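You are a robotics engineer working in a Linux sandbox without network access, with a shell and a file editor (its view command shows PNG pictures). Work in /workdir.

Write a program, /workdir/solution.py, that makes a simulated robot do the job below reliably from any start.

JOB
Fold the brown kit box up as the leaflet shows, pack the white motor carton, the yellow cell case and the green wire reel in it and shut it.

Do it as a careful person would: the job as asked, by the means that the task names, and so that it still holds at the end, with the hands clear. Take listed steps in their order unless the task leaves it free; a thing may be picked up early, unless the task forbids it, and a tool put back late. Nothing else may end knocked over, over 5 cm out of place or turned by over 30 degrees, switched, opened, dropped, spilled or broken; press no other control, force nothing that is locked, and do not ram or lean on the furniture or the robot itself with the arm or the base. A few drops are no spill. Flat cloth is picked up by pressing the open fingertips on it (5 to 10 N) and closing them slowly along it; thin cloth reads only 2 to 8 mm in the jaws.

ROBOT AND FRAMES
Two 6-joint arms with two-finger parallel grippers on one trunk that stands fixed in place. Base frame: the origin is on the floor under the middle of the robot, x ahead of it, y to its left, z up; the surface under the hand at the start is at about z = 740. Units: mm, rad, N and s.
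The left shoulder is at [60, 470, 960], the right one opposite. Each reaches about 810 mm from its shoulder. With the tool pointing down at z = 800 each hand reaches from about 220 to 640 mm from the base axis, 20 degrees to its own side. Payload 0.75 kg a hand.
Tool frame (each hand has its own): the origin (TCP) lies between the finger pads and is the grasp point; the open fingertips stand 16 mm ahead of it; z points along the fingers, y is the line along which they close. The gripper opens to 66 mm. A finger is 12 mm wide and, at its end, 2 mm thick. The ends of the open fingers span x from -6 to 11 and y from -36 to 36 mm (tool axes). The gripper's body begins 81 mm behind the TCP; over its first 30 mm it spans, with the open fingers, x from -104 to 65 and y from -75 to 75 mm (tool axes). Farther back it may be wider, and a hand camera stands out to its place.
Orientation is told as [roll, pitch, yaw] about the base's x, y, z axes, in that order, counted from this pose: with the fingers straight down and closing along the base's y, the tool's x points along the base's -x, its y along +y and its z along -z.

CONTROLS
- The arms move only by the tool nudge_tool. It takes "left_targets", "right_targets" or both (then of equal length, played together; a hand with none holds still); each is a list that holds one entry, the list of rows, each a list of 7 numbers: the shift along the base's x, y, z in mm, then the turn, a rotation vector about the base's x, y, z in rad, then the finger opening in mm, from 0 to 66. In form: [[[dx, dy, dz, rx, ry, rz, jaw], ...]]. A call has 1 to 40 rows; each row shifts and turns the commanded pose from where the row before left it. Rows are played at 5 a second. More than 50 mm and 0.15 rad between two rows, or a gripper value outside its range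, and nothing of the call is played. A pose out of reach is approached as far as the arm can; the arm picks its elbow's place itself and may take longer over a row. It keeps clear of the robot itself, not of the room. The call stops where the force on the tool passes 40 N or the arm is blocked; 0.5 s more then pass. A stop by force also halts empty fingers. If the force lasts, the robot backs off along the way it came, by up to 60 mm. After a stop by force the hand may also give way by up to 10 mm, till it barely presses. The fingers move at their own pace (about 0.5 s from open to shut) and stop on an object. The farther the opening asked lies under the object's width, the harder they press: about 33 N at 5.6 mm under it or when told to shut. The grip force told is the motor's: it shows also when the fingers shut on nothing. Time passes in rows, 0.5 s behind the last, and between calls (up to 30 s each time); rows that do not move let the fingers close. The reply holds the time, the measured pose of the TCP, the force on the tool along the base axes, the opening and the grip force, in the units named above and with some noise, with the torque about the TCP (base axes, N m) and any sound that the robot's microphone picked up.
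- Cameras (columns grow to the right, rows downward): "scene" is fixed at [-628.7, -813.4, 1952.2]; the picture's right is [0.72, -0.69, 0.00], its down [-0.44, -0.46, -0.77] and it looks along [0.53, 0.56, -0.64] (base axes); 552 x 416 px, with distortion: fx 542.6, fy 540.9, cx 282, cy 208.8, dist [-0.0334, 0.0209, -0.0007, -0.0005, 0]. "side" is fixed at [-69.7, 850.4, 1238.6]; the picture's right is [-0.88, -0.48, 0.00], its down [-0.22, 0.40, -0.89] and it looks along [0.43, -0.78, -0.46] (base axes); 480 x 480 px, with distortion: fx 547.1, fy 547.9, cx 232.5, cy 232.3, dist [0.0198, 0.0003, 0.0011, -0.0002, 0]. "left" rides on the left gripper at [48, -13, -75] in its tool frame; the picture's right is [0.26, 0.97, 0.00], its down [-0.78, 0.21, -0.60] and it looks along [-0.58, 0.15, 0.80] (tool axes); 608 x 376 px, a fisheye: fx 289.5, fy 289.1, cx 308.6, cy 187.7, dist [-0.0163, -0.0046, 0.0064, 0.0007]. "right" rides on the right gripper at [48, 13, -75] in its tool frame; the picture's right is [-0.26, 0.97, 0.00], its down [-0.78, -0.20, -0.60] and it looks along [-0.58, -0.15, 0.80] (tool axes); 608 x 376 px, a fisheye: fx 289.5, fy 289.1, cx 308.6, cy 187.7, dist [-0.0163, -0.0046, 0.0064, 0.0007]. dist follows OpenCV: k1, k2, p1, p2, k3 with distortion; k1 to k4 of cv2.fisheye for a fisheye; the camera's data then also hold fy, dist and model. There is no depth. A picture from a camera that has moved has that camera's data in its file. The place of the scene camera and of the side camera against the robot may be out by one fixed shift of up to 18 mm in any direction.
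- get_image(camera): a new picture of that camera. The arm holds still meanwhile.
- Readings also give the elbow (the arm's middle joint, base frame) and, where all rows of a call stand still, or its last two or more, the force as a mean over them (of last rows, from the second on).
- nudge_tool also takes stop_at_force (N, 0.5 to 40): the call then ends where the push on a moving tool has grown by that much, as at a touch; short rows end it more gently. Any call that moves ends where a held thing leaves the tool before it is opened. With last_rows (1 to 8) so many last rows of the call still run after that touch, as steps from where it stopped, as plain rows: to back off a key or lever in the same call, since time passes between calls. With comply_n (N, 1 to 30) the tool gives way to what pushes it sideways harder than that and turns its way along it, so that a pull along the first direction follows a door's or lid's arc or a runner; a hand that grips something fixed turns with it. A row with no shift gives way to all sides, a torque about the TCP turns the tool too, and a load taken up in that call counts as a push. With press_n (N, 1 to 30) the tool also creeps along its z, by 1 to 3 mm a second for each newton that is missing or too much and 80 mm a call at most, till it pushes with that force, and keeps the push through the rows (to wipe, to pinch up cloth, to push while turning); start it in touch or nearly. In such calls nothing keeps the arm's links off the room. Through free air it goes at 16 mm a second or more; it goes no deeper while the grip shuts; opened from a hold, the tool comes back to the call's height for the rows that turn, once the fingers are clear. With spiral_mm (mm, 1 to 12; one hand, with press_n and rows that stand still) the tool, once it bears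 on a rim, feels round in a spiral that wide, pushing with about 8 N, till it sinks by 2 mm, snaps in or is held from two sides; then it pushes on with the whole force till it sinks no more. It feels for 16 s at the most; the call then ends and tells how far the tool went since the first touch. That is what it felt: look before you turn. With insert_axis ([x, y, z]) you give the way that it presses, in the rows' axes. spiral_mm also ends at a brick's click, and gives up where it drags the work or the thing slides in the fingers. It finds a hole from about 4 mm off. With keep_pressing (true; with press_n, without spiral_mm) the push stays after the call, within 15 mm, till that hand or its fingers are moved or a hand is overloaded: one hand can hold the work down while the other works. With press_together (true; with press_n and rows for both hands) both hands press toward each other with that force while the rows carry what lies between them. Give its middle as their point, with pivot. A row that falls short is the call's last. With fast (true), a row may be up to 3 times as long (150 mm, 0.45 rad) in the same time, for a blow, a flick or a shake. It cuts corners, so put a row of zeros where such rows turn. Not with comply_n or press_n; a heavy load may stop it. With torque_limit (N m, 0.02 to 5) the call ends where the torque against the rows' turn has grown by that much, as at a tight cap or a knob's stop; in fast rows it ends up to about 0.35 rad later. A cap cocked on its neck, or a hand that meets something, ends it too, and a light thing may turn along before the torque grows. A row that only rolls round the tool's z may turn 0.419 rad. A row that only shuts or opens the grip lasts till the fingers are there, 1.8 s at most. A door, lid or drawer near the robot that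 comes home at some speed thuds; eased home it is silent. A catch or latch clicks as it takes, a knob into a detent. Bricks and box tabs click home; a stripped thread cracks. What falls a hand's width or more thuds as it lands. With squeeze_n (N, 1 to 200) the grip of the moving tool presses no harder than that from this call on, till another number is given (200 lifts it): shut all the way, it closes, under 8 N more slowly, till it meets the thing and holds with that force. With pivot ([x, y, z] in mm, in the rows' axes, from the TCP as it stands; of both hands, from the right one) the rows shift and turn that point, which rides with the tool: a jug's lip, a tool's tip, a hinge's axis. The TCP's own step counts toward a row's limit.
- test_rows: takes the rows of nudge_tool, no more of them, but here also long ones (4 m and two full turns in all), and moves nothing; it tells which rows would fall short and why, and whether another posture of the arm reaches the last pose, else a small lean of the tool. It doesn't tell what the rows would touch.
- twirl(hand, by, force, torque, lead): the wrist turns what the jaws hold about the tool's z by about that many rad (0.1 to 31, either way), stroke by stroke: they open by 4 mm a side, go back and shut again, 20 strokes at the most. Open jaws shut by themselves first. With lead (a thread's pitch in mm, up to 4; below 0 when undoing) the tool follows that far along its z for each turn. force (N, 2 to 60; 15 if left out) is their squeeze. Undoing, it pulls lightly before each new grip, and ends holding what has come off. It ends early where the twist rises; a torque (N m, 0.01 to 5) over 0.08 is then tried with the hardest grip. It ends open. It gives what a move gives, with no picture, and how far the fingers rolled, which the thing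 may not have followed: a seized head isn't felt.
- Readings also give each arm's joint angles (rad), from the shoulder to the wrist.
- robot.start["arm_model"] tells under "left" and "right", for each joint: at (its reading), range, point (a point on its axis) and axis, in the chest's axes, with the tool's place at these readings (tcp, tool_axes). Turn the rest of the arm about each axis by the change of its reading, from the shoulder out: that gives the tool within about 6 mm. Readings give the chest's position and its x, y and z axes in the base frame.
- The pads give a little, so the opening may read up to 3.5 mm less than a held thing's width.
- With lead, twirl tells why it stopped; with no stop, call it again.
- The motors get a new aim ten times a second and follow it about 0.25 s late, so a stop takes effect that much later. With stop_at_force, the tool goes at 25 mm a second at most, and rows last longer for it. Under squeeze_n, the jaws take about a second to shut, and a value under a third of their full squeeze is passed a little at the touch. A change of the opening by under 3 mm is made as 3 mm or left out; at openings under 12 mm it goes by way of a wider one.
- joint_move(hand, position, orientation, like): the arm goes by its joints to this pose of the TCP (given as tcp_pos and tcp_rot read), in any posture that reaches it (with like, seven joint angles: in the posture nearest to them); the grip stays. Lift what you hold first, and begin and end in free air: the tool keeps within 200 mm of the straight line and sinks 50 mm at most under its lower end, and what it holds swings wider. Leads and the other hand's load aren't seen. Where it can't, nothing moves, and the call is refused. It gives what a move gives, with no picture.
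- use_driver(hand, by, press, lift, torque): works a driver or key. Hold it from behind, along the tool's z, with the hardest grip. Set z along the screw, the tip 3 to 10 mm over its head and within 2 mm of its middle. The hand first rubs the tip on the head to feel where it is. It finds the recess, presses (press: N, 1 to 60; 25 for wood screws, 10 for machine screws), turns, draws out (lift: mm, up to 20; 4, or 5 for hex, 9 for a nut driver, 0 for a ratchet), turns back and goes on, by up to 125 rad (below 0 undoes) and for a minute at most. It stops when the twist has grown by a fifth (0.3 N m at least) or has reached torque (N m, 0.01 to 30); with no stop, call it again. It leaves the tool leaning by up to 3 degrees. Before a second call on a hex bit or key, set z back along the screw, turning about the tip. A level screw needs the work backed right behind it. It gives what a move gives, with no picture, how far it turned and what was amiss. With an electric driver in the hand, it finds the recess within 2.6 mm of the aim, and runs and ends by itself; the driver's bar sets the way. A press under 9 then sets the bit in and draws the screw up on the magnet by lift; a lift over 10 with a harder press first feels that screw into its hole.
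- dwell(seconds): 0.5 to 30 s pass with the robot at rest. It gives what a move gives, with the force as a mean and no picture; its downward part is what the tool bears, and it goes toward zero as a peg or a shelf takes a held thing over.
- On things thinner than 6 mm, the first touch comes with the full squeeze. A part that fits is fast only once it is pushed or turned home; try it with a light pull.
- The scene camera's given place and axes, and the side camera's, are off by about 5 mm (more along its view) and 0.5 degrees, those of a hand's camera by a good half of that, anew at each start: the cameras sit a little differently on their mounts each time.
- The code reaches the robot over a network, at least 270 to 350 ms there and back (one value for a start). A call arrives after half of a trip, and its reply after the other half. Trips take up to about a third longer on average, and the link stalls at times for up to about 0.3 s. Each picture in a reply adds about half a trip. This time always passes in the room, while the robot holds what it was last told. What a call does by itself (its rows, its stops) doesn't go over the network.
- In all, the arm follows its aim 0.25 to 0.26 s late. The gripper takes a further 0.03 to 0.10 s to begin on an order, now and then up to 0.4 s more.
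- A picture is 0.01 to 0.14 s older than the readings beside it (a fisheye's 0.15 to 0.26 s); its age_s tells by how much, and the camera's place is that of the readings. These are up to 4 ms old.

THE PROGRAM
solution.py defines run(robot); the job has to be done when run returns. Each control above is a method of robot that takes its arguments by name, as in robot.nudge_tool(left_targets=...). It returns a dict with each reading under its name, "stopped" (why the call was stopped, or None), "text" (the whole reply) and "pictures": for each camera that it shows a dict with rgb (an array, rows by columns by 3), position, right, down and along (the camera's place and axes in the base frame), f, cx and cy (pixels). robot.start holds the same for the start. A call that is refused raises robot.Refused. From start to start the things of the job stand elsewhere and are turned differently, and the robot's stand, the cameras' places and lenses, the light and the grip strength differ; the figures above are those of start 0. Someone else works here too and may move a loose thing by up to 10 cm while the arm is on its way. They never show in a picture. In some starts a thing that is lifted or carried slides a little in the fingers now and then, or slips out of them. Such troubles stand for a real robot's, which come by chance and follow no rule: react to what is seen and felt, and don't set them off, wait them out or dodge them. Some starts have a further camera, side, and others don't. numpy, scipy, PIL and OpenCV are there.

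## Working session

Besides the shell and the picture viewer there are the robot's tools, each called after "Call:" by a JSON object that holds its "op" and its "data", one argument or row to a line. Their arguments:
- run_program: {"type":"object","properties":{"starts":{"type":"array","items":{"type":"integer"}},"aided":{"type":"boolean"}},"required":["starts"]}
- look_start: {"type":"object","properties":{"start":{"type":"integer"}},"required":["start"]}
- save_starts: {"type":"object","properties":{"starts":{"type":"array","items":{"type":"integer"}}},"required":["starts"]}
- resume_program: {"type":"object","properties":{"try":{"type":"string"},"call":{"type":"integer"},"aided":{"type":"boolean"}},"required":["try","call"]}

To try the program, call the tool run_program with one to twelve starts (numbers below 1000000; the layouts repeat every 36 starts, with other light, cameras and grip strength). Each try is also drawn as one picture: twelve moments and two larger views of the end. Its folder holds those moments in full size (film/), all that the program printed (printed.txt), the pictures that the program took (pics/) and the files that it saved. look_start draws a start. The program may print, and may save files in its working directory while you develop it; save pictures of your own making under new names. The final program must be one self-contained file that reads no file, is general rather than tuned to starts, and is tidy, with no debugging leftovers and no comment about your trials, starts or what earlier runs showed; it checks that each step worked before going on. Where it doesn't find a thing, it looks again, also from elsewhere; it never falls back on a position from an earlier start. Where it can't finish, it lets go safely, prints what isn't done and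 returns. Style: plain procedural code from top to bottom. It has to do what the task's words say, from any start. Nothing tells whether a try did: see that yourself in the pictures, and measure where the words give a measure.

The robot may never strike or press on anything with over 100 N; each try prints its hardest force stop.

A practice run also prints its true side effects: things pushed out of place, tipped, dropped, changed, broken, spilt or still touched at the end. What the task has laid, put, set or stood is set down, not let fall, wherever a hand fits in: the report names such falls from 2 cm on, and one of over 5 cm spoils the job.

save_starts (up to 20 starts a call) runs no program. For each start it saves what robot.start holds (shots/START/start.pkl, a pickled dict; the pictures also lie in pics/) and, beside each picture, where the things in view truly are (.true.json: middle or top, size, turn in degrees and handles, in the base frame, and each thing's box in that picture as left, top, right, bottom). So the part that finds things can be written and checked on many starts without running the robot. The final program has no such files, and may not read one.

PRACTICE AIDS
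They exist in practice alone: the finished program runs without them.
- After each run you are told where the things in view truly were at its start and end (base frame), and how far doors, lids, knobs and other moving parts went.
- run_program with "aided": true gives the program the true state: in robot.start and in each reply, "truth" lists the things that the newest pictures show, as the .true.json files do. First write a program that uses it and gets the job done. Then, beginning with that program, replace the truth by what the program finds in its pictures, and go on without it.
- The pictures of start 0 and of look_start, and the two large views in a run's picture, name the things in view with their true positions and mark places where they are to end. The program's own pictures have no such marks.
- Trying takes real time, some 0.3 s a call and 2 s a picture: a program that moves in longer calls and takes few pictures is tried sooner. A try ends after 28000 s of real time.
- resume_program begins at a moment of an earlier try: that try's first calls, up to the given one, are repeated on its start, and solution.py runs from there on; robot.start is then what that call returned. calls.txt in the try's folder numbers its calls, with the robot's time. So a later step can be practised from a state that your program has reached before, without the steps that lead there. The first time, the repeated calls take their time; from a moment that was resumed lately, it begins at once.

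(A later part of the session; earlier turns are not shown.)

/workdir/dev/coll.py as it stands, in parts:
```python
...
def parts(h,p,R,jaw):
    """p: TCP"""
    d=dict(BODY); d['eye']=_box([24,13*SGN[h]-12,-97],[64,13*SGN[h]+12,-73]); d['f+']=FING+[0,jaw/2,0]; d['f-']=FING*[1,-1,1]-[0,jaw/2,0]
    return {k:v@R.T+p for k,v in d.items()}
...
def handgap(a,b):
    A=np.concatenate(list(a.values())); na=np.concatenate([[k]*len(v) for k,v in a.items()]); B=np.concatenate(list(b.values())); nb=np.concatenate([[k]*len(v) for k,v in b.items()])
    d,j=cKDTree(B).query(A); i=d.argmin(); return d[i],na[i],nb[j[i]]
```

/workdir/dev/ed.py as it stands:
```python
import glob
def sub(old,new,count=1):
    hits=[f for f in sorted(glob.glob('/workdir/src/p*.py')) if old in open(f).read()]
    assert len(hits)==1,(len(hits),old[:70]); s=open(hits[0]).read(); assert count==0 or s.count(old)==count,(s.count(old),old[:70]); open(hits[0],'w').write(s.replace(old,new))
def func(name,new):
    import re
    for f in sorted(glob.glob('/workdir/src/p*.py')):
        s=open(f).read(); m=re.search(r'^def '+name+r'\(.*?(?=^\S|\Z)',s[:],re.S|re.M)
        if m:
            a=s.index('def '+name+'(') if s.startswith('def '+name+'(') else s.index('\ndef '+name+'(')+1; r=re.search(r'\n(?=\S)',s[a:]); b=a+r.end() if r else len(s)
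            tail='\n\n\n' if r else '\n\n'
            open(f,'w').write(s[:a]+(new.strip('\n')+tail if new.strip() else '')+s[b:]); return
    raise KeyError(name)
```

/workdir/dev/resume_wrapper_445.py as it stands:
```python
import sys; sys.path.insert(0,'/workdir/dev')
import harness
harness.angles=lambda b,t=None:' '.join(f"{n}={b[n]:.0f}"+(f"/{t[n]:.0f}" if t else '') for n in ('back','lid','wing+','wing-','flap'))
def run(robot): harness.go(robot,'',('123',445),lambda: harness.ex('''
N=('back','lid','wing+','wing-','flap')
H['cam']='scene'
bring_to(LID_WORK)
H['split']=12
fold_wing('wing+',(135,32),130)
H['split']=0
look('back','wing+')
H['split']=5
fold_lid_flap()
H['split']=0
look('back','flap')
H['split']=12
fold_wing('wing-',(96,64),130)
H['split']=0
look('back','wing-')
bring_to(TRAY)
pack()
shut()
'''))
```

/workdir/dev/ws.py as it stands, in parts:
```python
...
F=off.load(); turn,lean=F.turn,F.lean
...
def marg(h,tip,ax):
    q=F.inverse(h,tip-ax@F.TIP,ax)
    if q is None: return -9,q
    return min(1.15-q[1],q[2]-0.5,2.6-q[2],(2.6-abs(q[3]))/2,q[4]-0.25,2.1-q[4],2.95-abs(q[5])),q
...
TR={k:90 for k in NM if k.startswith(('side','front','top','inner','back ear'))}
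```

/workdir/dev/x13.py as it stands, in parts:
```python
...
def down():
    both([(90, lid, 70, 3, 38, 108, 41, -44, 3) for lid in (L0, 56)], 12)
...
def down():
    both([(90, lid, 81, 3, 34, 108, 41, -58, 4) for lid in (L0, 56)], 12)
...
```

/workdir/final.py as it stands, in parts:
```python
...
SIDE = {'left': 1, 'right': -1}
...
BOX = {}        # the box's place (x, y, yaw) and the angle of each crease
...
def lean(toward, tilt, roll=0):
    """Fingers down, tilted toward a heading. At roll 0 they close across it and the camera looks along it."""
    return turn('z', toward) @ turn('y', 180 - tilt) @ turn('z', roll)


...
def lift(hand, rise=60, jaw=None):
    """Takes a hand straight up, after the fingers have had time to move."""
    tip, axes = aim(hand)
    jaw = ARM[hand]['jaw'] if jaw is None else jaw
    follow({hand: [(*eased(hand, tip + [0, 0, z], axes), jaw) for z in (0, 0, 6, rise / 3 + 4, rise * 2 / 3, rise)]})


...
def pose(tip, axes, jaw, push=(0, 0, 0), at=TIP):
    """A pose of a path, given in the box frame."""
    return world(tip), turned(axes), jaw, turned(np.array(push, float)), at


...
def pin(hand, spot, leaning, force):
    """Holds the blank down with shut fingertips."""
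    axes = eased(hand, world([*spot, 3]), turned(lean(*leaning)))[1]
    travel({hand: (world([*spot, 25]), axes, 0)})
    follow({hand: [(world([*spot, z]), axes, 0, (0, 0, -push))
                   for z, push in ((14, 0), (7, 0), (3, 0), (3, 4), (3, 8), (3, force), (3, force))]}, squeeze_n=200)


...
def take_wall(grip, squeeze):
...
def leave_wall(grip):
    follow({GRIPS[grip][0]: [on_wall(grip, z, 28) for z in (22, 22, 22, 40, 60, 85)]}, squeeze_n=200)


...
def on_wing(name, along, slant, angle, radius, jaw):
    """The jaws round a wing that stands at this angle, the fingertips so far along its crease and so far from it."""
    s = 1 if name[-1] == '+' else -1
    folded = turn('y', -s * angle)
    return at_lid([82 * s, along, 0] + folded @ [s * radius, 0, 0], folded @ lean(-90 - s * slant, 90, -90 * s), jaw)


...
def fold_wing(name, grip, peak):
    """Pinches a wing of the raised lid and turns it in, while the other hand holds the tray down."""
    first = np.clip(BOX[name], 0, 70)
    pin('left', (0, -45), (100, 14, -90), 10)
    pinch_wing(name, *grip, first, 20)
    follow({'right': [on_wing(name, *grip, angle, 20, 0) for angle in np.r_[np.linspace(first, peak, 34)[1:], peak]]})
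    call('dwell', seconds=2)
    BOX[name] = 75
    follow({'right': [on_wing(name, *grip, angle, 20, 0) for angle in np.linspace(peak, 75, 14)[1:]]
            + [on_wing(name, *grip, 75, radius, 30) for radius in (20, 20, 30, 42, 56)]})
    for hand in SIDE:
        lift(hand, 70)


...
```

```bash
cd /workdir/dev; cat harness.py; cat wrapper.py; cat l.sh; cat coll.py
```

```text
"""dev wrapper round the final program: logging, truth, resume. MODE: 'truth' replaces what look() finds."""
import sys,pickle,glob,copy,time,traceback; sys.path.insert(0,'/workdir/dev')
import numpy as np, cv2, off, boxm
F=off.load(); H=dict(n=0,rec=[],true=None,items={},pics=0); T0=time.time()
NAMES={'wire reel':'green wire reel','motor carton':'white motor carton','cell case':'yellow cell case'}
OLD={n:n.replace('front ear','fear').replace('back ear','bear') for n in list(F.PANELS)[1:]}
def log(*a):
    with open('log.txt','a') as f: print(*a,file=f)
def f1(v,n=1): return '['+' '.join(f'{a:.{n}f}' for a in v)+']'
def state(): return copy.deepcopy(dict(ARM={h:{k:v for k,v in a.items() if k!='brightest'} for h,a in F.ARM.items()},BOX=F.BOX,ITEM=F.ITEM,mirror=F.LINK['mirror'],true=H['true'],items=H['items'],off=H.get('off'),seen=F.LINK.get('seen')))
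def true_box():
    b=H['true']; m=F.LINK['mirror']
    if not b: return None
    sw=lambda n:n if m>0 or n[-1] not in'+-' else n[:-1]+('-' if n[-1]=='+' else '+')
    return dict(x=b['x'],y=b['y']*m,yaw=np.degrees(b['yaw']) if m>0 else 180-np.degrees(b['yaw']),**{n:np.degrees(b.get(OLD[sw(n)],0)) for n in OLD})
def true_item(n):
    t=H['items'].get(n); m=F.LINK['mirror']; return t and np.array([t['centre'][0],t['centre'][1]*m,t['yaw']*m,t['centre'][2],t['tilt']])
def fresh(n): return OLD[n if F.LINK['mirror']>0 or n[-1] not in'+-' else n[:-1]+('-' if n[-1]=='+' else '+')] in H['fresh']
def take_truth(r):
    if 'truth' in r:
        T={t['name']:t for t in r['truth']}; H['true']=boxm.box_from_truth(T,H['true']); H['T']=T; H.setdefault('fresh',set()).update(k for k,v in boxm.TN.items() if 'brown kit box '+v in T)
        H['items'].update({n:T[m] for n,m in NAMES.items() if m in T})
def where():
    f=[x for x in traceback.extract_stack() if x.filename.endswith('final.py') and x.name not in('call','follow','travel','lift','work','take_picture','both_pictures','<lambda>','<listcomp>','both')]
    return (f[-1].name+':'+str(f[-1].lineno)) if f else '-'
class Proxy:
    def __init__(s,robot): s.r=robot; s.start=robot.start; s.Refused=robot.Refused
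    def nudge_tool(s,**kw):
        k=H.get('split'); keys=[a for a in kw if a.endswith('_targets')]; n=len(kw[keys[0]][0])
        if not k or any(x.name in('travel','pin','lift') for x in traceback.extract_stack()[-5:]): return s.one(**kw)
        text=''
        for i in range(0,n,k):
            r=s.one(**{**kw,**{a:[kw[a][0][i:i+k]] for a in keys}}); text+=r['text']; s.get_image(H.get('cam','scene')); t=true_box(); log('      row',min(i+k,n),f1([t['x'],t['y'],t['yaw']%360]),angles(t))
            if r['stopped']: break
        return {**r,'text':text}
    def one(s,**kw):
        try: r=s.r.nudge_tool(**kw)
        except s.Refused as e: H['n']+=1; log(H['n'],where(),'REFUSED',str(e)[:200]); raise
        H['n']+=1; F.LINK['reply']=r; out=[]; tb=true_box() if 0 else F.BOX; B=F.turn('z',tb.get('yaw',0))
        for h in F.SIDE:
            if F.real(h)+'_targets' in kw:
                p,R=F.tip_pose(h,F.joints(h)); a,Ra=F.aim(h); f=np.array(r[F.real(h)+'_force'])*[1,F.LINK['mirror'],1]
                out.append(f"{h[0]} {f1(F.local(p) if F.BOX else p)} d{f1((p-a)@B)} r{f1(np.degrees(F.rotvec(R@Ra.T))@B)} F{f1(f@B,0)} g{F.gap(h)}")
        extra=[l for l in r['text'].split('\n') if l and not l.startswith(('t:','left_','right_','chest','left joints','right joints','stop'))]
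        free=any(x.name=='travel' for x in traceback.extract_stack()[-6:])
        log(H['n'],('go ' if free else '')+where(),' | '.join(out),(r['stopped'] or '')[:90],extra or '')
        H['rec'].append(dict(kind='move',n=H['n'],free=free,at=where(),r={k:v for k,v in r.items() if k not in('pictures','truth')},hands=[h for h in F.SIDE if F.real(h)+'_targets' in kw],st=state())); return r
    def test_rows(s,**kw):
        r=s.r.test_rows(**kw); H['n']+=1
        if r.get('heard'): log(H['n'],'HEARD in test',r['heard'])
        if 'fall short' in r['text']: log(H['n'],where(),'TEST',r['text'][:300])
        elif not H.get('shown'): H['shown']=1; log('test says',r['text'][:300])
        return r
    def dwell(s,**kw): H['n']+=1; return s.r.dwell(**kw)
    def get_image(s,camera):
        r=s.r.get_image(camera=camera); H['n']+=1; take_truth(r); p=dict(r['pictures'][camera]); p['rgb']=cv2.imencode('.png',p['rgb'])[1]
        H['rec'].append(dict(kind='pic',n=H['n'],cam=camera,at=where(),pic=p,st=state(),box=true_box(),items={n:true_item(n) for n in NAMES})); return r
def angles(b,t=None): return ' '.join(f"{OLD[n]}={b[n]:.0f}"+(f"/{t[n]:.0f}"+'?'*(not fresh(n)) if t else '') for n in OLD if abs(b[n])>3 or t and abs(t[n])>3)
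def checkpoint():
    H['rec'].append(dict(kind='mark',n=H['n'],st=state(),bright={h:F.ARM[h]['brightest'] for h in F.SIDE} if not any(x['kind']=='mark' for x in H['rec']) else None,r={k:v for k,v in F.LINK['reply'].items() if k not in('pictures','truth')}))
def install(mode):
    look0,cal0,solve0,find0=F.look,F.calibrate,F.solve_calibration,F.find_item
    def look(*c):
        before=dict(F.BOX); seen=dict(F.LINK['seen']); H['fresh']=set(); v=look0(*c); t=true_box(); b=F.BOX
        H['rec'].append(dict(kind='look',n=H['n'],before=before,after=dict(b),changed=c,true=t,fresh=[n for n in OLD if fresh(n)],seen=seen))
        if t:
            log(H['n'],'LOOK',c,f1([t['x'],t['y'],t['yaw']%360]),'err',f1([b['x']-t['x'],b['y']-t['y'],F.wrapped(b['yaw']-t['yaw'])]),angles(b,t))
            if 'truth' in mode:
                o=H.get('off',np.zeros(2)); e=np.array([b['x']-t['x'],b['y']-t['y']])-o; b.update({n:t[n] for n in OLD if fresh(n)})
                if np.abs(e).max()>5 or abs(F.wrapped(b['yaw']-t['yaw']))>2: log('   LOOK pose replaced'); b.update(x=t['x']+o[0],y=t['y']+o[1],yaw=t['yaw'])
                F.LINK['seen']=dict(b)
        else: log(H['n'],'LOOK',c,f1([b['x'],b['y'],b['yaw']%360]),angles(b))
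        checkpoint(); return v
    def solve(views):
        r=solve0(views); t=true_box(); b=F.BOX
        log(H['n'],'CAL',len(views),' '.join(f'{h[0]}{m:.1f}' for h,m in r),'err',t and f1([b['x']-t['x'],b['y']-t['y'],F.wrapped(b['yaw']-t['yaw'])]))
        if t: H['off']=np.array([b['x']-t['x'],b['y']-t['y']])
        for h in F.SIDE: c=F.ARM[h]['calibration']; log('   ',h,f1(c[:6]*1000),f1(c[6:9]),f1(c[9:]*1000))
        return r
    def find(view,name,*a):
        p,s=find0(view,name,*a); t=true_item(name)
        if a: log(H['n'],'ITEM',name,f1(p),f'{s:.2f}','true',t is not None and f1(t))
        return p,s
    def glance(h):
        b0=dict(F.BOX)
        try: glance0(h)
        finally:
            t=true_box(); b=F.BOX; o=H.get('off',np.zeros(2))
            log(H['n'],'GLANCE',h,'moved',f1([b[k]-b0[k] for k in('x','y','yaw')]),'err',t and f1([b['x']-t['x']-o[0],b['y']-t['y']-o[1],F.wrapped(b['yaw']-t['yaw'])]))
    glance0=F.glance; F.glance=glance
    F.look,F.solve_calibration,F.find_item=look,solve,find
def go(robot,mode='',run=None,then=None):
    """run: folder number to resume from (at the robot's current call); then: what to do instead of F.run"""
    install(mode); P=Proxy(robot); take_truth(robot.start)
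    try:
        if robot.start['t']>0 and run:
            rec=pickle.load(open(glob.glob(f"/workdir/runs/{run[0]}_start{__import__(chr(111)+chr(115)).getcwd().split(chr(116))[-1]}/rec.pkl")[0],'rb')); marks=[x for x in rec if x['kind']=='mark']; x=[x for x in marks if x['n']==run[1]][-1]; st=x['st']
            F.LINK.update(robot=P,reply=x['r'],heard='',pressed=False,mirror=st['mirror']); F.ARM.update(st['ARM']); F.BOX.update(st['BOX']); F.ITEM.update(st['ITEM']); H.update(n=run[1],true=st['true'],items=st['items'],off=st['off']); F.LINK['seen']=st['seen']
            for h in F.SIDE: F.ARM[h]['brightest']=marks[0]['bright'][h]
            checkpoint(); then()
        elif then: F.LINK.update(robot=P,reply=robot.start,heard='',pressed=False); F.take_over(1); then()
        else: F.run(P)
    except F.Trouble as e: log('TROUBLE',e); print('trouble',e)
    except Exception: log(traceback.format_exc()); raise
    finally: log('wall',round(time.time()-T0),'t',F.LINK['reply']['t']); pickle.dump(H['rec'],open('rec.pkl','wb'))
def T(tag,names=('front','top','inner','front ear+','front ear-'),cam='scene'):
    F.LINK['robot'].get_image(cam); t=true_box(); log('   T',tag,f1([t['x'],t['y'],t['yaw']%360]),' '.join(f'{t[n]:.0f}' for n in names))
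def ex(code): F.__dict__.update(T=T,H=H,log=log,checkpoint=checkpoint,f1=f1,true_box=true_box); exec(compile(code,'final.py','exec'),F.__dict__)
import sys; sys.path.insert(0,'/workdir/dev')
import harness
def run(robot): harness.go(robot,'')
# log of a run without free moves: sh dev/l.sh RUN|- [regex] [lo hi]
python - "$@" <<'P'
import sys,glob,re
d=sorted(glob.glob('/workdir/runs/*'))[-1] if sys.argv[1]=='-' else glob.glob("/workdir/runs/*"+sys.argv[1].replace("/","_start")+("" if "/" in sys.argv[1] else "_*"))[0]
pat=sys.argv[2] if len(sys.argv)>2 else '.'; lo=int(sys.argv[3]) if len(sys.argv)>3 else 0; hi=int(sys.argv[4]) if len(sys.argv)>4 else 99999; print('==',d[14:])
for l in open(d+'/log.txt'):
    w=l.split()
    if not w or not re.search(pat,l) or (w[0].isdigit() and (not lo<=int(w[0])<=hi or (w[1]=='go' and 'go' not in pat and 'stopped' not in l and 'REFUSED' not in l))): continue
    print(re.sub(r'\.0\b','',l.rstrip()).replace('the force on the tool passed its limit','force')[:int(__import__("os").environ.get("W",230))])
P
from boxm import *
def _box(lo,hi,ds=12):
    g=[np.linspace(a,b,max(2,int((b-a)/ds)+2)) for a,b in zip(lo,hi)]; P=np.stack(np.meshgrid(*g,indexing='ij'),-1).reshape(-1,3)
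    return P[((P==lo)|(P==hi)).any(1)]
def _finger():
    out=[]
    for z in list(np.arange(16,-20,-3.))+list(np.arange(-20,-80,-6.)):
        x0=np.interp(-z,[-16,55,62,80],[-2,-31,-24,-24]); x1=np.interp(-z,[-16,25,45,58,64,80],[8,19,26,26,18,18]); y0=np.interp(-z,[-16,5,70],[0,0,6]); y1=np.interp(-z,[-16,30,45,80],[2,23,27,28])
        for x in np.linspace(x0,x1,4): out+=[(x,y0,z),(x,y1,z)]
        out+=[(x0,(y0+y1)/2,z),(x1,(y0+y1)/2,z)]
    return np.array(out)
FING=_finger()
BODY={'rail':_box([-42,-77,-108],[-5,77,-74]),'body':_box([-42,-22,-140],[26,22,-81]),'d405':np.r_[_box([-106,-24,-140],[-62,24,-88]),_box([-120,-24,-140],[-100,24,-110])],'wrist':_box([-35,-35,-225],[35,35,-140],20)}
def parts(h,p,R,jaw):
    """p: TCP"""
    d=dict(BODY); d['eye']=_box([24,13*SGN[h]-12,-97],[64,13*SGN[h]+12,-73]); d['f+']=FING+[0,jaw/2,0]; d['f-']=FING*[1,-1,1]-[0,jaw/2,0]
    return {k:v@R.T+p for k,v in d.items()}
from scipy.spatial import cKDTree
def handgap(a,b):
    A=np.concatenate(list(a.values())); na=np.concatenate([[k]*len(v) for k,v in a.items()]); B=np.concatenate(list(b.values())); nb=np.concatenate([[k]*len(v) for k,v in b.items()])
    d,j=cKDTree(B).query(A); i=d.argmin(); return d[i],na[i],nb[j[i]]
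```

```bash
cd /workdir/dev; cat > /tmp/c.py <<'E'
import sys; sys.path.insert(0,'/workdir/dev')
from ws import *
F.BOX.update(dict.fromkeys(NM[1:],0.)); F.BOX.update(TR); F.BOX.update(F.LID_WORK); F.BOX.update(back=37,lid=15)
def P(h,p): return coll.parts(h,p[0]-p[1]@F.TIP,p[1],p[2])
R={}
for name,grip in (('wing+',(135,32)),('wing-',(96,64))):
    R[name]=[P('right',F.on_wing(name,*grip,a,r,j)) for a,r,j in [(0,62,66)]+[(t,20,0) for t in range(0,136,15)]+[(75,56,30)]]
import itertools
for spot,leaning in [((50,-88),(180,26)),((50,-88),(180,4)),((0,-88),(180,26)),((-40,-88),(180,26)),((0,-88),(180,4)),((86.5,-30),(-90,20)),((86.5,-50),(-90,5)),((-86.5,-30),(-90,20))]:
    p=F.pose([*spot,22],lean(*leaning),10)
    m,q=marg('left',p[0],p[1])
    print(spot,leaning,'marg %.2f'%m,q is not None and q.round(2),{n:tuple(np.round(x) if i==0 else x for i,x in enumerate(min(coll.handgap(P('left',p),r) for r in R[n]))) for n in R})
E
python /tmp/c.py
```

```text
(50, -88) (180, 26) marg 0.24 [ 0.73  0.74  1.49  0.26  0.49 -0.49] {'wing+': (np.float64(101.0), np.str_('wrist'), np.str_('d405')), 'wing-': (np.float64(35.0), np.str_('rail'), np.str_('d405'))}
(50, -88) (180, 4) marg 0.19 [ 0.77  0.96  0.98  0.02  1.14 -0.25] {'wing+': (np.float64(101.0), np.str_('wrist'), np.str_('d405')), 'wing-': (np.float64(26.0), np.str_('rail'), np.str_('d405'))}
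(0, -88) (180, 26) marg 0.27 [ 0.76  0.88  1.2   0.19  0.63 -0.38] {'wing+': (np.float64(110.0), np.str_('wrist'), np.str_('d405')), 'wing-': (np.float64(23.0), np.str_('rail'), np.str_('d405'))}
(-40, -88) (180, 26) marg 0.11 [ 0.78  1.04  0.89  0.15  0.78 -0.32] {'wing+': (np.float64(118.0), np.str_('wrist'), np.str_('d405')), 'wing-': (np.float64(17.0), np.str_('rail'), np.str_('d405'))}
(0, -88) (180, 4) marg -9.00 False {'wing+': (np.float64(120.0), np.str_('wrist'), np.str_('d405')), 'wing-': (np.float64(21.0), np.str_('rail'), np.str_('d405'))}
(86.5, -30) (-90, 20) marg 0.32 [ 1.    0.83  1.28 -0.4   1.07  1.76] {'wing+': (np.float64(24.0), np.str_('wrist'), np.str_('d405')), 'wing-': (np.float64(1.0), np.str_('wrist'), np.str_('d405'))}
(86.5, -50) (-90, 5) marg 0.32 [ 0.86  0.83  1.24 -0.1   1.07  1.47] {'wing+': (np.float64(52.0), np.str_('wrist'), np.str_('d405')), 'wing-': (np.float64(17.0), np.str_('wrist'), np.str_('d405'))}
(-86.5, -30) (-90, 20) marg -9.00 False {'wing+': (np.float64(32.0), np.str_('wrist'), np.str_('d405')), 'wing-': (np.float64(1.0), np.str_('body'), np.str_('d405'))}
```

```bash
cd /workdir/dev; cat > /tmp/e.py <<'E'
from ed import *
sub("""    \"\"\"Pinches a wing of the raised lid and turns it in, while the other hand holds the tray down.\"\"\"
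    first = np.clip(BOX[name], 0, 70)
    pin('left', (0, -45), (100, 14, -90), 10)
""","""    \"\"\"Pinches a wing of the raised lid and turns it in, while the other hand holds the tray.\"\"\"
    first = np.clip(BOX[name], 0, 70)
    take_wall('front', 15)
""")
sub("""            + [on_wing(name, *grip, 75, radius, 30) for radius in (20, 20, 30, 42, 56)]})
    for hand in SIDE:
        lift(hand, 70)
""","""            + [on_wing(name, *grip, 75, radius, 30) for radius in (20, 20, 30, 42, 56)]})
    lift('right', 70)
    leave_wall('front')
""")
E
PYTHONPATH=. python /tmp/e.py; L=1 python dry.py 2>&1 | tail -30; python dry2.py 40 fold_lid
```

```text
fold_lid_flap 1204 ['box 3 left rail flap']
```

```bash
cd /workdir; cp dev/resume_wrapper_445.py solution.py
```

```text
(no output)
```

Call:
{"op": "resume_program", "data": {
  "try": "123_start13",
  "call": 445,
  "aided": true
}}

```text
start 13: the program ran to its end; ended at 1243 s after 278 calls; force stops 0; side effects: none; picture: runs/127_start13/film.png
truly, at the start (base frame, mm): brown kit box middle [424.0, -4.0, 741.0], turned 172.0 degrees; white motor carton middle [397.0, 407.0, 755.0], turned -170.0 degrees; brown kit box inside top [424.0, -6.0, 743.0], turned 172.0 degrees; yellow cell case middle [402.0, -403.0, 751.0], turned 171.0 degrees; green wire reel middle [285.0, 298.0, 754.0], turned -109.0 degrees; brown kit box right back ear middle [299.0, -105.0, 741.0], turned to 0.0 degrees (shut 90.0, open 0.0); brown kit box back wall middle [409.0, -120.0, 741.0], turned to -0.0 degrees (shut 90.0, open 0.0); brown kit box right side middle [314.0, 10.0, 741.0], turned to 0.0 degrees (shut 90.0, open 0.0); brown kit box right lid wing middle [294.0, -220.0, 741.0], turned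 to 0.0 degrees (shut 90.0, open 0.0); brown kit box right front ear middle [330.0, 127.0, 741.0], turned to -0.0 degrees (shut 90.0, open 0.0); brown kit box lid middle [395.0, -230.0, 741.0], turned to 0.0 degrees (shut 90.0, open 0.0); brown kit box left back ear middle [519.0, -134.0, 741.0], turned to 0.0 degrees (shut 90.0, open 0.0); brown kit box left side middle [535.0, -19.0, 741.0], turned to 0.0 degrees (shut 90.0, open 0.0); brown kit box front wall middle [440.0, 111.0, 741.0], turned to -0.0 degrees (shut 90.0, open 0.0); brown kit box wall top middle [443.0, 139.0, 741.0], turned to -0.0 degrees (shut 90.0, open 0.0); brown kit box inner wall middle [447.0, 166.0, 741.0], turned to 0.0 degrees (shut 90.0, open 0.0)
truly, at the end (base frame, mm): brown kit box middle [458.0, 22.0, 741.0], turned 90.0 degrees; white motor carton middle [475.0, 55.0, 758.0], turned 0.0 degrees; brown kit box inside top [456.0, 22.0, 743.0], turned 90.0 degrees; yellow cell case middle [474.0, -11.0, 754.0], turned 0.0 degrees; green wire reel middle [403.0, 22.0, 757.0], turned -79.0 degrees; brown kit box right lid wing middle [455.0, 104.0, 769.0], turned to 88.0 degrees (shut 90.0, open 0.0); brown kit box right side middle [458.0, 108.0, 766.0], turned to 90.6 degrees (shut 90.0, open 0.0); brown kit box left lid wing middle [456.0, -61.0, 769.0], turned to 88.1 degrees (shut 90.0, open 0.0); brown kit box left side middle [458.0, -64.0, 766.0], turned to 91.3 degrees (shut 90.0, open 0.0); brown kit box right back ear middle [369.0, 80.0, 766.0], turned to 89.6 degrees (shut 90.0, open 0.0); brown kit box left back ear middle [370.0, -37.0, 765.0], turned to 89.6 degrees (shut 90.0, open 0.0); brown kit box lid middle [453.0, 22.0, 788.0], turned to 91.9 degrees (shut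 90.0, open 0.0); brown kit box back wall middle [366.0, 21.0, 766.0], turned to 89.9 degrees (shut 90.0, open 0.0); brown kit box wall top middle [547.0, 22.0, 791.0], turned to 85.5 degrees (shut 90.0, open 0.0); brown kit box lid flap middle [535.0, 22.0, 765.0], turned to 101.4 degrees (shut 90.0, open 0.0); brown kit box inner wall middle [543.0, 22.0, 767.0], turned to 93.6 degrees (shut 90.0, open 0.0)
truly, parts that move: brown kit box right back ear turns from 90 (shut) to 0 (open) degrees: 0 at the start, 0 to 90 on the way, 89.6 at the end; brown kit box back wall turns from 90 (shut) to 0 (open) degrees: -0 at the start, -0 to 90.5 on the way, 89.9 at the end; brown kit box right side turns from 90 (shut) to 0 (open) degrees: 0 at the start, 0 to 90.8 on the way, 90.6 at the end; brown kit box right lid wing turns from 90 (shut) to 0 (open) degrees: 0 at the start, 0 to 128.8 on the way, 88 at the end; brown kit box right front ear turns from 90 (shut) to 0 (open) degrees: -0 at the start, -0 to -0 on the way, -0 at the end; brown kit box lid turns from 90 (shut) to 0 (open) degrees: 0 at the start, 0 to 92.1 on the way, 91.9 at the end; brown kit box left back ear turns from 90 (shut) to 0 (open) degrees: 0 at the start, 0 to 90 on the way, 89.6 at the end; brown kit box left side turns from 90 (shut) to 0 (open) degrees: 0 at the start, 0 to 91.5 on the way, 91.3 at the end
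```

```bash
cd /workdir; cp good_121.py solution.py; cat runs/127_start13/printed.txt; W=200 sh dev/l.sh 127/13 "." 445 640
```

```text
== 127_start13
test says every row is in reach
449 take_wall:1129 l [48.3 -86.7 21] d[-1.7 1.3 -1] r[0.1 0.2 -0.2] F[2 4 3] g8.7
451 slide_tray:1223 l [50 -89 22.8] d[0 -1 0.8] r[-0.1 0.2 -0.2] F[-7 -3 -5] g8.7
453 leave_wall:1135 l [48.2 -89 87.7] d[-1.8 -1 2.7] r[-0.1 0.3 0.1] F[2 0 -4] g27.7
457 LOOK () [418.9 -11.9 122.6] err [-0.8 -8 -1.3] back=39/38 lid=17/17 wing+=2/0 wing-=1/0 flap=0/0
461 take_wall:1129 l [50.3 -85.9 20.7] d[0.3 2.1 -1.3] r[0.1 -0.1 -0.2] F[1 1 6] g8.7
      row 9 [415.8 -14.5 122.8] back=38 lid=17 wing+=0 wing-=0 flap=0
466 pinch_wing:1175 r [101.5 190.6 157.6] d[-0.5 0.1 2.9] r[-0.2 -0.2 -0.1] F[9 -3 -1] g1.9
      row 12 [415.9 -14.7 122.8] back=46 lid=17 wing+=3 wing-=0 flap=0
469 fold_wing:1185 r [95.9 179.4 162.7] d[26.8 1.8 1] r[-0.1 38.9 72.5] F[9 -7 0] g1.9
      row 12 [415.6 -14.4 122.6] back=45 lid=16 wing+=47 wing-=0 flap=0
471 fold_wing:1185 r [81.4 174.3 165.9] d[12.2 -3.3 4.2] r[-0.2 16.5 31.8] F[6 -8 1] g1.9
      row 24 [415.3 -14 122.2] back=45 lid=16 wing+=94 wing-=0 flap=0
473 fold_wing:1185 r [69.6 178.4 163.7] d[0.4 0.9 2] r[-0.4 -0.3 0.7] F[4 -8 -1] g1.9
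      row 34 [414.9 -13.8 122] back=45 lid=16 wing+=129 wing-=0 flap=0
477 fold_wing:1188 r [86.8 174.8 164] d[-9.7 31.3 -16.2] r[0.2 -2.2 -3.6] F[-6 9 -2] g1.9
      row 12 [415 -14 122.1] back=43 lid=19 wing+=79 wing-=0 flap=0
479 fold_wing:1188 r [95.9 144.8 179.4] d[-0.6 1.4 -0.7] r[0.1 -0 -0.2] F[-8 10 -2] g29.8
      row 18 [415.1 -14.1 122.2] back=41 lid=18 wing+=73 wing-=0 flap=0
482 fold_wing:1190 r [96.2 143.7 249.8] d[-0.3 0.3 -0.4] r[0 -0.2 0.1] F[-10 10 -4] g29.8
484 leave_wall:1135 l [48.6 -86.1 85.9] d[-1.4 1.9 0.9] r[0.2 0.2 -0.2] F[1 -0 -5] g27.5
      row 6 [414.6 -14.4 121.9] back=40 lid=18 wing+=73 wing-=0 flap=0
493 LOOK ('back', 'wing+') [414.6 -14.4 121.9] err [0.5 -6.4 -0.9] back=39/40 lid=19/18 wing+=74/73 wing-=-0/0 flap=0/0
497 pinch_wing:1175 r [-70.1 178.4 143.7] d[-0.1 -0.5 2.1] r[-0.6 -0.2 0.2] F[-3 -6 -5] g49.8
      row 5 [414.6 -14.4 121.9] back=40 lid=18 wing+=73 wing-=0 flap=0
499 pinch_wing:1175 r [-69.4 178.9 143.4] d[0.6 0 1.8] r[-0.6 -0.1 0.1] F[-1 -5 1] g1.9
      row 10 [415.5 -13.7 121.9] back=45 lid=18 wing+=73 wing-=0 flap=0
501 pinch_wing:1175 r [-69.3 179.4 143.8] d[0.7 0.5 2.2] r[-0.6 -0.1 0.1] F[-2 -5 0] g1.9
      row 12 [415.5 -13.7 121.9] back=45 lid=18 wing+=73 wing-=0 flap=0
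506 fold_lid_flap:1204 l [0.9 225.1 214.6] d[0.9 39.2 49.7] r[0.3 0.2 -0.3] F[-11 7 -1] g0
      row 5 [416.3 -15.1 121.4] back=45 lid=18 wing+=73 wing-=0 flap=4
508 fold_lid_flap:1204 l [1.4 220.3 216.9] d[1.4 34.5 52] r[0.4 0.3 -0.7] F[-13 11 -2] g17.9
      row 10 [421.1 -18.7 119.5] back=44 lid=20 wing+=73 wing-=0 flap=14
510 fold_lid_flap:1204 l [1.8 216 213] d[1.8 30.1 48.1] r[0.4 0.9 -1.4] F[-8 10 4] g41.1
      row 15 [425.8 -23 118.2] back=44 lid=21 wing+=73 wing-=0 flap=31
512 fold_lid_flap:1204 l [0.4 198.9 195.6] d[0.4 13 30.7] r[0.3 0.9 -0.8] F[-1 3 7] g41.5
      row 20 [427 -21.5 118.8] back=42 lid=22 wing+=73 wing-=0 flap=92
514 fold_lid_flap:1204 l [-0.4 185.3 178.6] d[-0.4 -0.5 13.7] r[-0.2 0.5 -0.5] F[-10 5 2] g37.7
      row 25 [426.7 -19 119.5] back=41 lid=22 wing+=73 wing-=0 flap=127
516 fold_lid_flap:1204 l [-0.2 184.8 173] d[-0.2 -1 8.1] r[-0.1 0.7 -0.3] F[8 -2 4] g19.6
      row 30 [426.4 -18.9 119.6] back=41 lid=22 wing+=73 wing-=0 flap=147
518 fold_lid_flap:1204 l [0.4 189 169.6] d[0.4 3.1 4.7] r[-0.4 0.2 -0.7] F[9 -3 3] g5.6
      row 35 [426.2 -19.8 119.1] back=41 lid=22 wing+=73 wing-=0 flap=172
520 fold_lid_flap:1204 l [0.1 189.3 170.1] d[0.1 3.4 5.2] r[-0.2 0.3 -0.6] F[8 -4 4] g5.6
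      row 36 [426.1 -19.7 119.2] back=40 lid=22 wing+=73 wing-=0 flap=172
524 fold_lid_flap:1208 l [-0.4 178.5 172.6] d[-0.4 -25.4 -62.6] r[0.3 0.6 0.2] F[-10 4 -2] g39.4
      row 5 [426 -19.4 119.6] back=41 lid=22 wing+=73 wing-=0 flap=129
526 fold_lid_flap:1208 l [0.5 174.3 179.8] d[0.5 -29.6 -55.4] r[0.3 0.1 -0.1] F[0 -1 -5] g66
      row 10 [425.5 -19.4 119.6] back=41 lid=21 wing+=73 wing-=0 flap=102
528 fold_lid_flap:1208 l [0.9 196.6 225.2] d[0.9 -7.3 -10] r[0 0.2 -0.3] F[-0 -1 -4] g66
      row 15 [425 -19.1 119.7] back=42 lid=21 wing+=73 wing-=0 flap=102
530 fold_lid_flap:1208 l [0.6 203.3 238.7] d[0.6 -0.5 3.5] r[-0 0.2 -0.3] F[1 -1 -4] g66
      row 16 [424.9 -19.2 119.6] back=42 lid=21 wing+=73 wing-=0 flap=102
533 fold_lid_flap:1210 r [-121.2 179.4 140.7] d[26.8 0.5 -0.9] r[-0.2 -0.3 0] F[3 7 2] g56.3
      row 5 [424.1 -19.1 119.9] back=40 lid=18 wing+=73 wing-=0 flap=102
535 fold_lid_flap:1210 r [-147.5 178.6 141.5] d[0.5 -0.2 -0.1] r[-0.3 -0.3 0.1] F[3 7 3] g56.3
      row 6 [424.1 -19.1 119.9] back=40 lid=18 wing+=73 wing-=0 flap=102
538 fold_lid_flap:1212 l [2.7 203.2 308.5] d[2.7 -0.7 3.3] r[0.1 0.5 -0.1] F[0 0 -5] g66
540 fold_lid_flap:1212 r [-149.1 179.9 212.1] d[-1.1 1 0.5] r[-0.5 -0.3 0] F[1 1 -4] g56.3
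548 LOOK ('back', 'flap') [424.2 -19.2 119.9] err [0.6 -6.3 -0.7] back=39/40 lid=19/18 wing+=73/73 wing-=-0/0 flap=99/102
552 take_wall:1129 l [51.6 -88.4 20] d[1.6 -0.4 -2] r[-0.2 -0.2 0.1] F[3 1 3] g8.7
      row 9 [423.9 -19.6 119.9] back=40 lid=18 wing+=73 wing-=0 flap=102
557 pinch_wing:1175 r [-100.8 171.6 121.4] d[1.2 1.1 0.3] r[-0.4 -0.3 0] F[-1 -4 -0] g1.9
      row 12 [424.2 -19.7 119.9] back=44 lid=18 wing+=73 wing-=-0 flap=102
560 fold_wing:1185 r [-96.7 158.4 127.5] d[-27.6 1.6 -0.6] r[0.3 -37.7 -74.4] F[-2 9 3] g1.9
      row 12 [424.5 -20.1 120.2] back=44 lid=19 wing+=73 wing-=45 flap=102
562 fold_wing:1185 r [-81.9 153.2 130] d[-12.8 -3.6 1.9] r[0.2 -16 -31.7] F[-5 12 -0] g1.9
      row 24 [424.2 -19.9 120.1] back=44 lid=20 wing+=73 wing-=93 flap=102
564 fold_wing:1185 r [-70.5 157.1 128.1] d[-1.4 0.3 0] r[0 0.1 -0.2] F[1 -1 2] g1.9
      row 34 [423.7 -19.8 119.8] back=43 lid=21 wing+=73 wing-=129 flap=102
568 fold_wing:1188 r [-85.4 153.6 131.4] d[11.1 31.3 -14.3] r[-0.2 2 4.1] F[2 -12 -0] g1.9
      row 12 [423.9 -19.8 119.8] back=45 lid=18 wing+=73 wing-=79 flap=102
570 fold_wing:1188 r [-96.6 124.2 144.3] d[-0.1 1.9 -1.4] r[0.1 0.1 0.1] F[-1 13 -1] g29.8
      row 18 [423.7 -19.9 119.9] back=41 lid=18 wing+=73 wing-=74 flap=102
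573 fold_wing:1190 r [-96.3 123.9 215.9] d[0.2 1.7 0.3] r[-0 0 -0] F[0 2 -5] g29.8
575 leave_wall:1135 l [48.2 -87.8 88.9] d[-1.8 0.2 3.9] r[0 0.5 -0.2] F[1 1 -3] g27.5
      row 6 [424 -19.8 119.9] back=41 lid=18 wing+=73 wing-=74 flap=102
584 LOOK ('back', 'wing-') [424 -20 119.9] err [0.4 -6.7 -0.7] back=41/41 lid=17/18 wing+=73/73 wing-=76/74 flap=99/102
588 take_wall:1129 l [49.8 -86.7 20.3] d[-0.2 1.3 -1.7] r[-0.2 -0.1 -0.1] F[2 1 4] g8.7
590 slide_tray:1223 l [50.4 -88.2 22] d[0.4 -0.2 0] r[-0 0 0.1] F[9 12 0] g8.7
592 leave_wall:1135 l [49.8 -88.9 89.1] d[-0.2 -0.9 4.1] r[-0.4 0.2 -0.1] F[1 1 -4] g27.5
596 LOOK () [452.9 21.4 91.1] err [-0.7 -6.6 -0.9] back=41/39 lid=17/17 wing+=73/73 wing-=76/74 flap=99/102
599 ITEM wire reel [315.8 461.6 6] 1.95 true [307 465 -79 754 0]
603 carry:1280 l [448.7 135.3 8.4] d[1.4 0.6 -0.6] r[0.3 -0 0.1] F[0 -2 6] g49.6
605 carry:1289 l [449.1 135.4 22.1] d[1.8 0.8 -0.9] r[0.2 -0.1 0.1] F[0 2 -6] g49.6
609 carry:1293 l [0 53 10.8] d[0 1 -1.2] r[0 -0.1 0.3] F[-5 -4 9] g49.6
611 carry:1295 l [-1 52.2 105.4] d[-1 0.2 3.4] r[-0.4 0.4 0.2] F[1 1 -4] g62.7
615 LOOK () [452.9 21.1 91.3] err [-1 -6.3 -1.2] back=41/39 lid=17/17 wing+=73/73 wing-=76/74 flap=99/102
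618 ITEM wire reel [399.6 14.5 -22] 2.02 true [399 21 -78 757 0]
618 ITEM motor carton [409 20 76] 0.90 true [397 407 -170 755 0]
618 ITEM cell case [526 136.8 84] 0.54 true [410 -426 -179 751 0]
621 ITEM motor carton [404.3 401.7 9] 2.01 true [397 407 -170 755 0]
625 carry:1280 l [388.3 46.1 8.5] d[1.3 -0.7 -0.5] r[-0.1 -0.2 -0.2] F[2 1 6] g35.4
627 carry:1289 l [388.3 47 23.8] d[1.2 0.2 0.8] r[0.1 -0.1 -0.1] F[-1 -2 -6] g35.4
631 carry:1293 l [32 -20.2 10.6] d[-0 0.8 -1.4] r[0.1 -0.2 -0] F[-6 -7 12] g35.4
633 carry:1295 l [31.7 -20.5 103.2] d[-0.3 0.5 1.2] r[-0.3 0.2 -0.4] F[2 2 -5] g45.4
637 LOOK () [452.9 21.1 91.3] err [-0.7 -6.7 -1.1] back=41/39 lid=17/17 wing+=73/73 wing-=76/74 flap=99/102
640 ITEM wire reel [399.9 14.2 9] 1.98 true [399 21 -78 757 0]
640 ITEM motor carton [472.2 45.4 0] 1.99 true [470 54 1 758 0]
640 ITEM cell case [479.3 59 0] 0.52 true [410 -426 -179 751 0]
wall 228 t 1242.8
```

View /workdir/runs/127_start13/film.png

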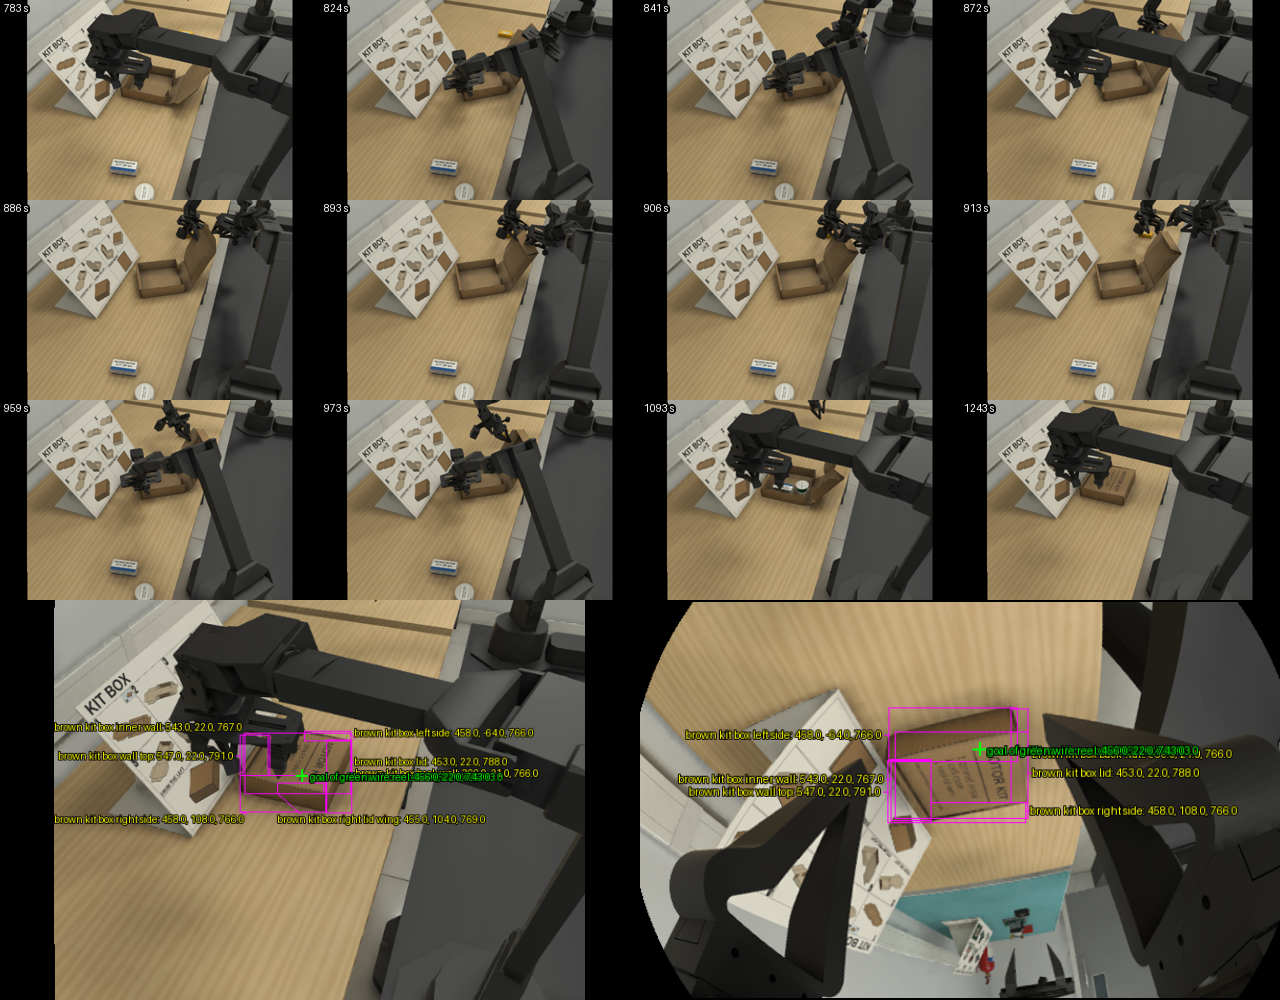

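```bash
cd /workdir; grep -n "crease_lid" -A12 good_121.py | head -40; grep -n "ITEMS" src/*.py; sed -n 1,58p src/p4_find.py
```

```text
1451:def crease_lid():
1452-    """Creases the lid's wings and flap, raises the lid and turns the tray round for packing."""
1453-    for name in ('wing+', 'wing-'):
1454-        fold_flap(LID_WORK, name, 74, 66)
1455-    fold_flap(LID_WORK, 'flap', 91, 84)
1456-    fold(WORK, 'raising the lid', lambda: BOX['back'] > 28, lambda _: raise_lid(), ['back'])
1457-    bring_to(TRAY)
1458-
1459-
1460-def shut():
1461-    """Lowers the lid with its wings inside, tucks the flap in and presses it shut."""
1462-    def step(attempt):
1463-        LINK['pressed'] = False
--
1488:        crease_lid()
1489-        pack()
1490-        shut()
1491-        print('The box is folded, packed and shut.')
1492-    except Trouble as why:
1493-        let_go()
1494-        print(f'Not done: {why}.')
src/p4_find.py:4:ITEMS = {'wire reel': (54, 54, 28), 'motor carton': (78, 36, 30), 'cell case': (74, 42, 22)}
src/p4_find.py:21:    length, width, height = ITEMS[name]
src/p7_pack.py:39:    width = ITEMS[name][1]
src/p7_pack.py:95:        apart = min(np.linalg.norm(spot - ITEM[other][:2]) for other in ITEMS if other != name)
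src/p7_pack.py:103:    for name in ITEMS:
src/p7_pack.py:106:    for name in ITEMS:
src/p7_pack.py:115:    for name, (length, width, _) in ITEMS.items():
src/p7_pack.py:128:    boxes = sorted(list(ITEMS)[1:], key=lambda name: -ITEM[name][1])
src/p7_pack.py:130:    loose = list(ITEMS)
src/p8_run.py:100:        return LINK['pressed'] and BOX['back'] > 80 and BOX['lid'] >= 86 and len(unpacked()) == len(ITEMS)

# ---------------------------------------------------------------- finding the items in pictures

ITEMS = {'wire reel': (54, 54, 28), 'motor carton': (78, 36, 30), 'cell case': (74, 42, 22)}


def likeness(view, name):
    """For each pixel: above zero where it has one of the item's colours, below zero where it is table or card."""
    light, warmth, hue = view['light'], view['warmth'], view['hue']
    yellow = binary_fill_holes((warmth > 0.25) & (hue < -0.25))     # the cell case with its label
    green = (hue < -0.3) & (warmth < -0.3)
    blue = (warmth < -0.8) & ~green
    pale = (warmth < -0.2) & (light > -0.9) & ~green & ~blue
    brown = (warmth >= -0.2) & ~yellow & (light > -1.5)
    worth = {'wire reel': (-1, 1.5, -2, 1), 'motor carton': (-1, -1, 1.5, 1), 'cell case': (1.3, -1, -1, 0)}[name]
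    return np.float32(np.dot(np.dstack([yellow, green, blue, pale]), worth) - brown) * view['clear']


def item_score(view, like, name, pose, floor):
    """How well an item at (x, y, yaw) would fill what has its colours, with table or card all round; 2 is perfect."""
    length, width, height = ITEMS[name]
    rim = np.array([heading(a) for a in range(0, 360, 20)]) if name == 'wire reel' else np.array(
        [(1, 1), (-1, 1), (-1, -1), (1, -1)])
    sums = []
    for margin in (0, 6):
        outline = rim * [length / 2 + margin, width / 2 + margin] @ turn('z', -pose[2])[:2, :2] + pose[:2]
        corners = np.concatenate([np.c_[outline, np.full(len(rim), floor + z)] for z in (0, height)])
        pixels = project(view, corners)
        (left, top), (right, bottom) = np.int32([pixels.min(0), pixels.max(0) + 2]).clip(0)
        hull, part = cv2.convexHull(np.int32((pixels - [left, top]) * 16)), like[top:bottom, left:right]
        inside = (part * cv2.fillConvexPoly(np.zeros_like(part), hull, 1, shift=4)).sum() if part.size else 0
        sums.append(np.array([inside, cv2.contourArea(hull) / 256 + 1]))
    body, ring = sums[0], sums[1] - sums[0]
    return body[0] / body[1] - ring[0] / ring[1]


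def find_item(view, name, near=(450, 0), within=620, floor=TABLE):
    """The item's best (x, y, yaw) within so far of a place, and its score."""
    like = likeness(filtered(view), name)
    grid = table_points(near[0] + np.arange(-within, within, 4), near[1] + np.arange(-within, within, 4), floor + 20)
    plan = sample(like, project(view, grid))
    blobs = cv2.GaussianBlur(plan, (0, 0), 4) - cv2.GaussianBlur(plan, (0, 0), 11) + 0.5 * cv2.blur(plan, (7, 7))
    blobs *= (np.abs(grid[..., 0] - 480) < 290) & (np.linalg.norm(grid - view['eye'], axis=-1) < 750)
    peaks = np.argwhere((blobs == cv2.dilate(blobs, np.ones((15, 15)))) & (blobs > 0.3))
    best = np.r_[near, 0], 0

    def score(pose):
        return item_score(view, like, name, pose, floor)

    for row, column in sorted(peaks.tolist(), key=lambda cell: -blobs[cell[0], cell[1]])[:5]:
        starts = product((-16, 0, 16), (-16, 0, 16), (0,) if name == 'wire reel' else range(0, 180, 20))
        pose = max((np.r_[grid[row, column, :2], 0] + start for start in starts), key=score)
        for size in (10, 10, 6, 6, 4, 4, 2, 2, 1, 1, 0.5):
            for axis in turn('z', -pose[2]) * [size, size, 2 * size]:
                pose = max((pose, pose + axis, pose - axis), key=score)
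        best = max(best, (pose, score(pose)), key=lambda found: found[1])
    return best
```

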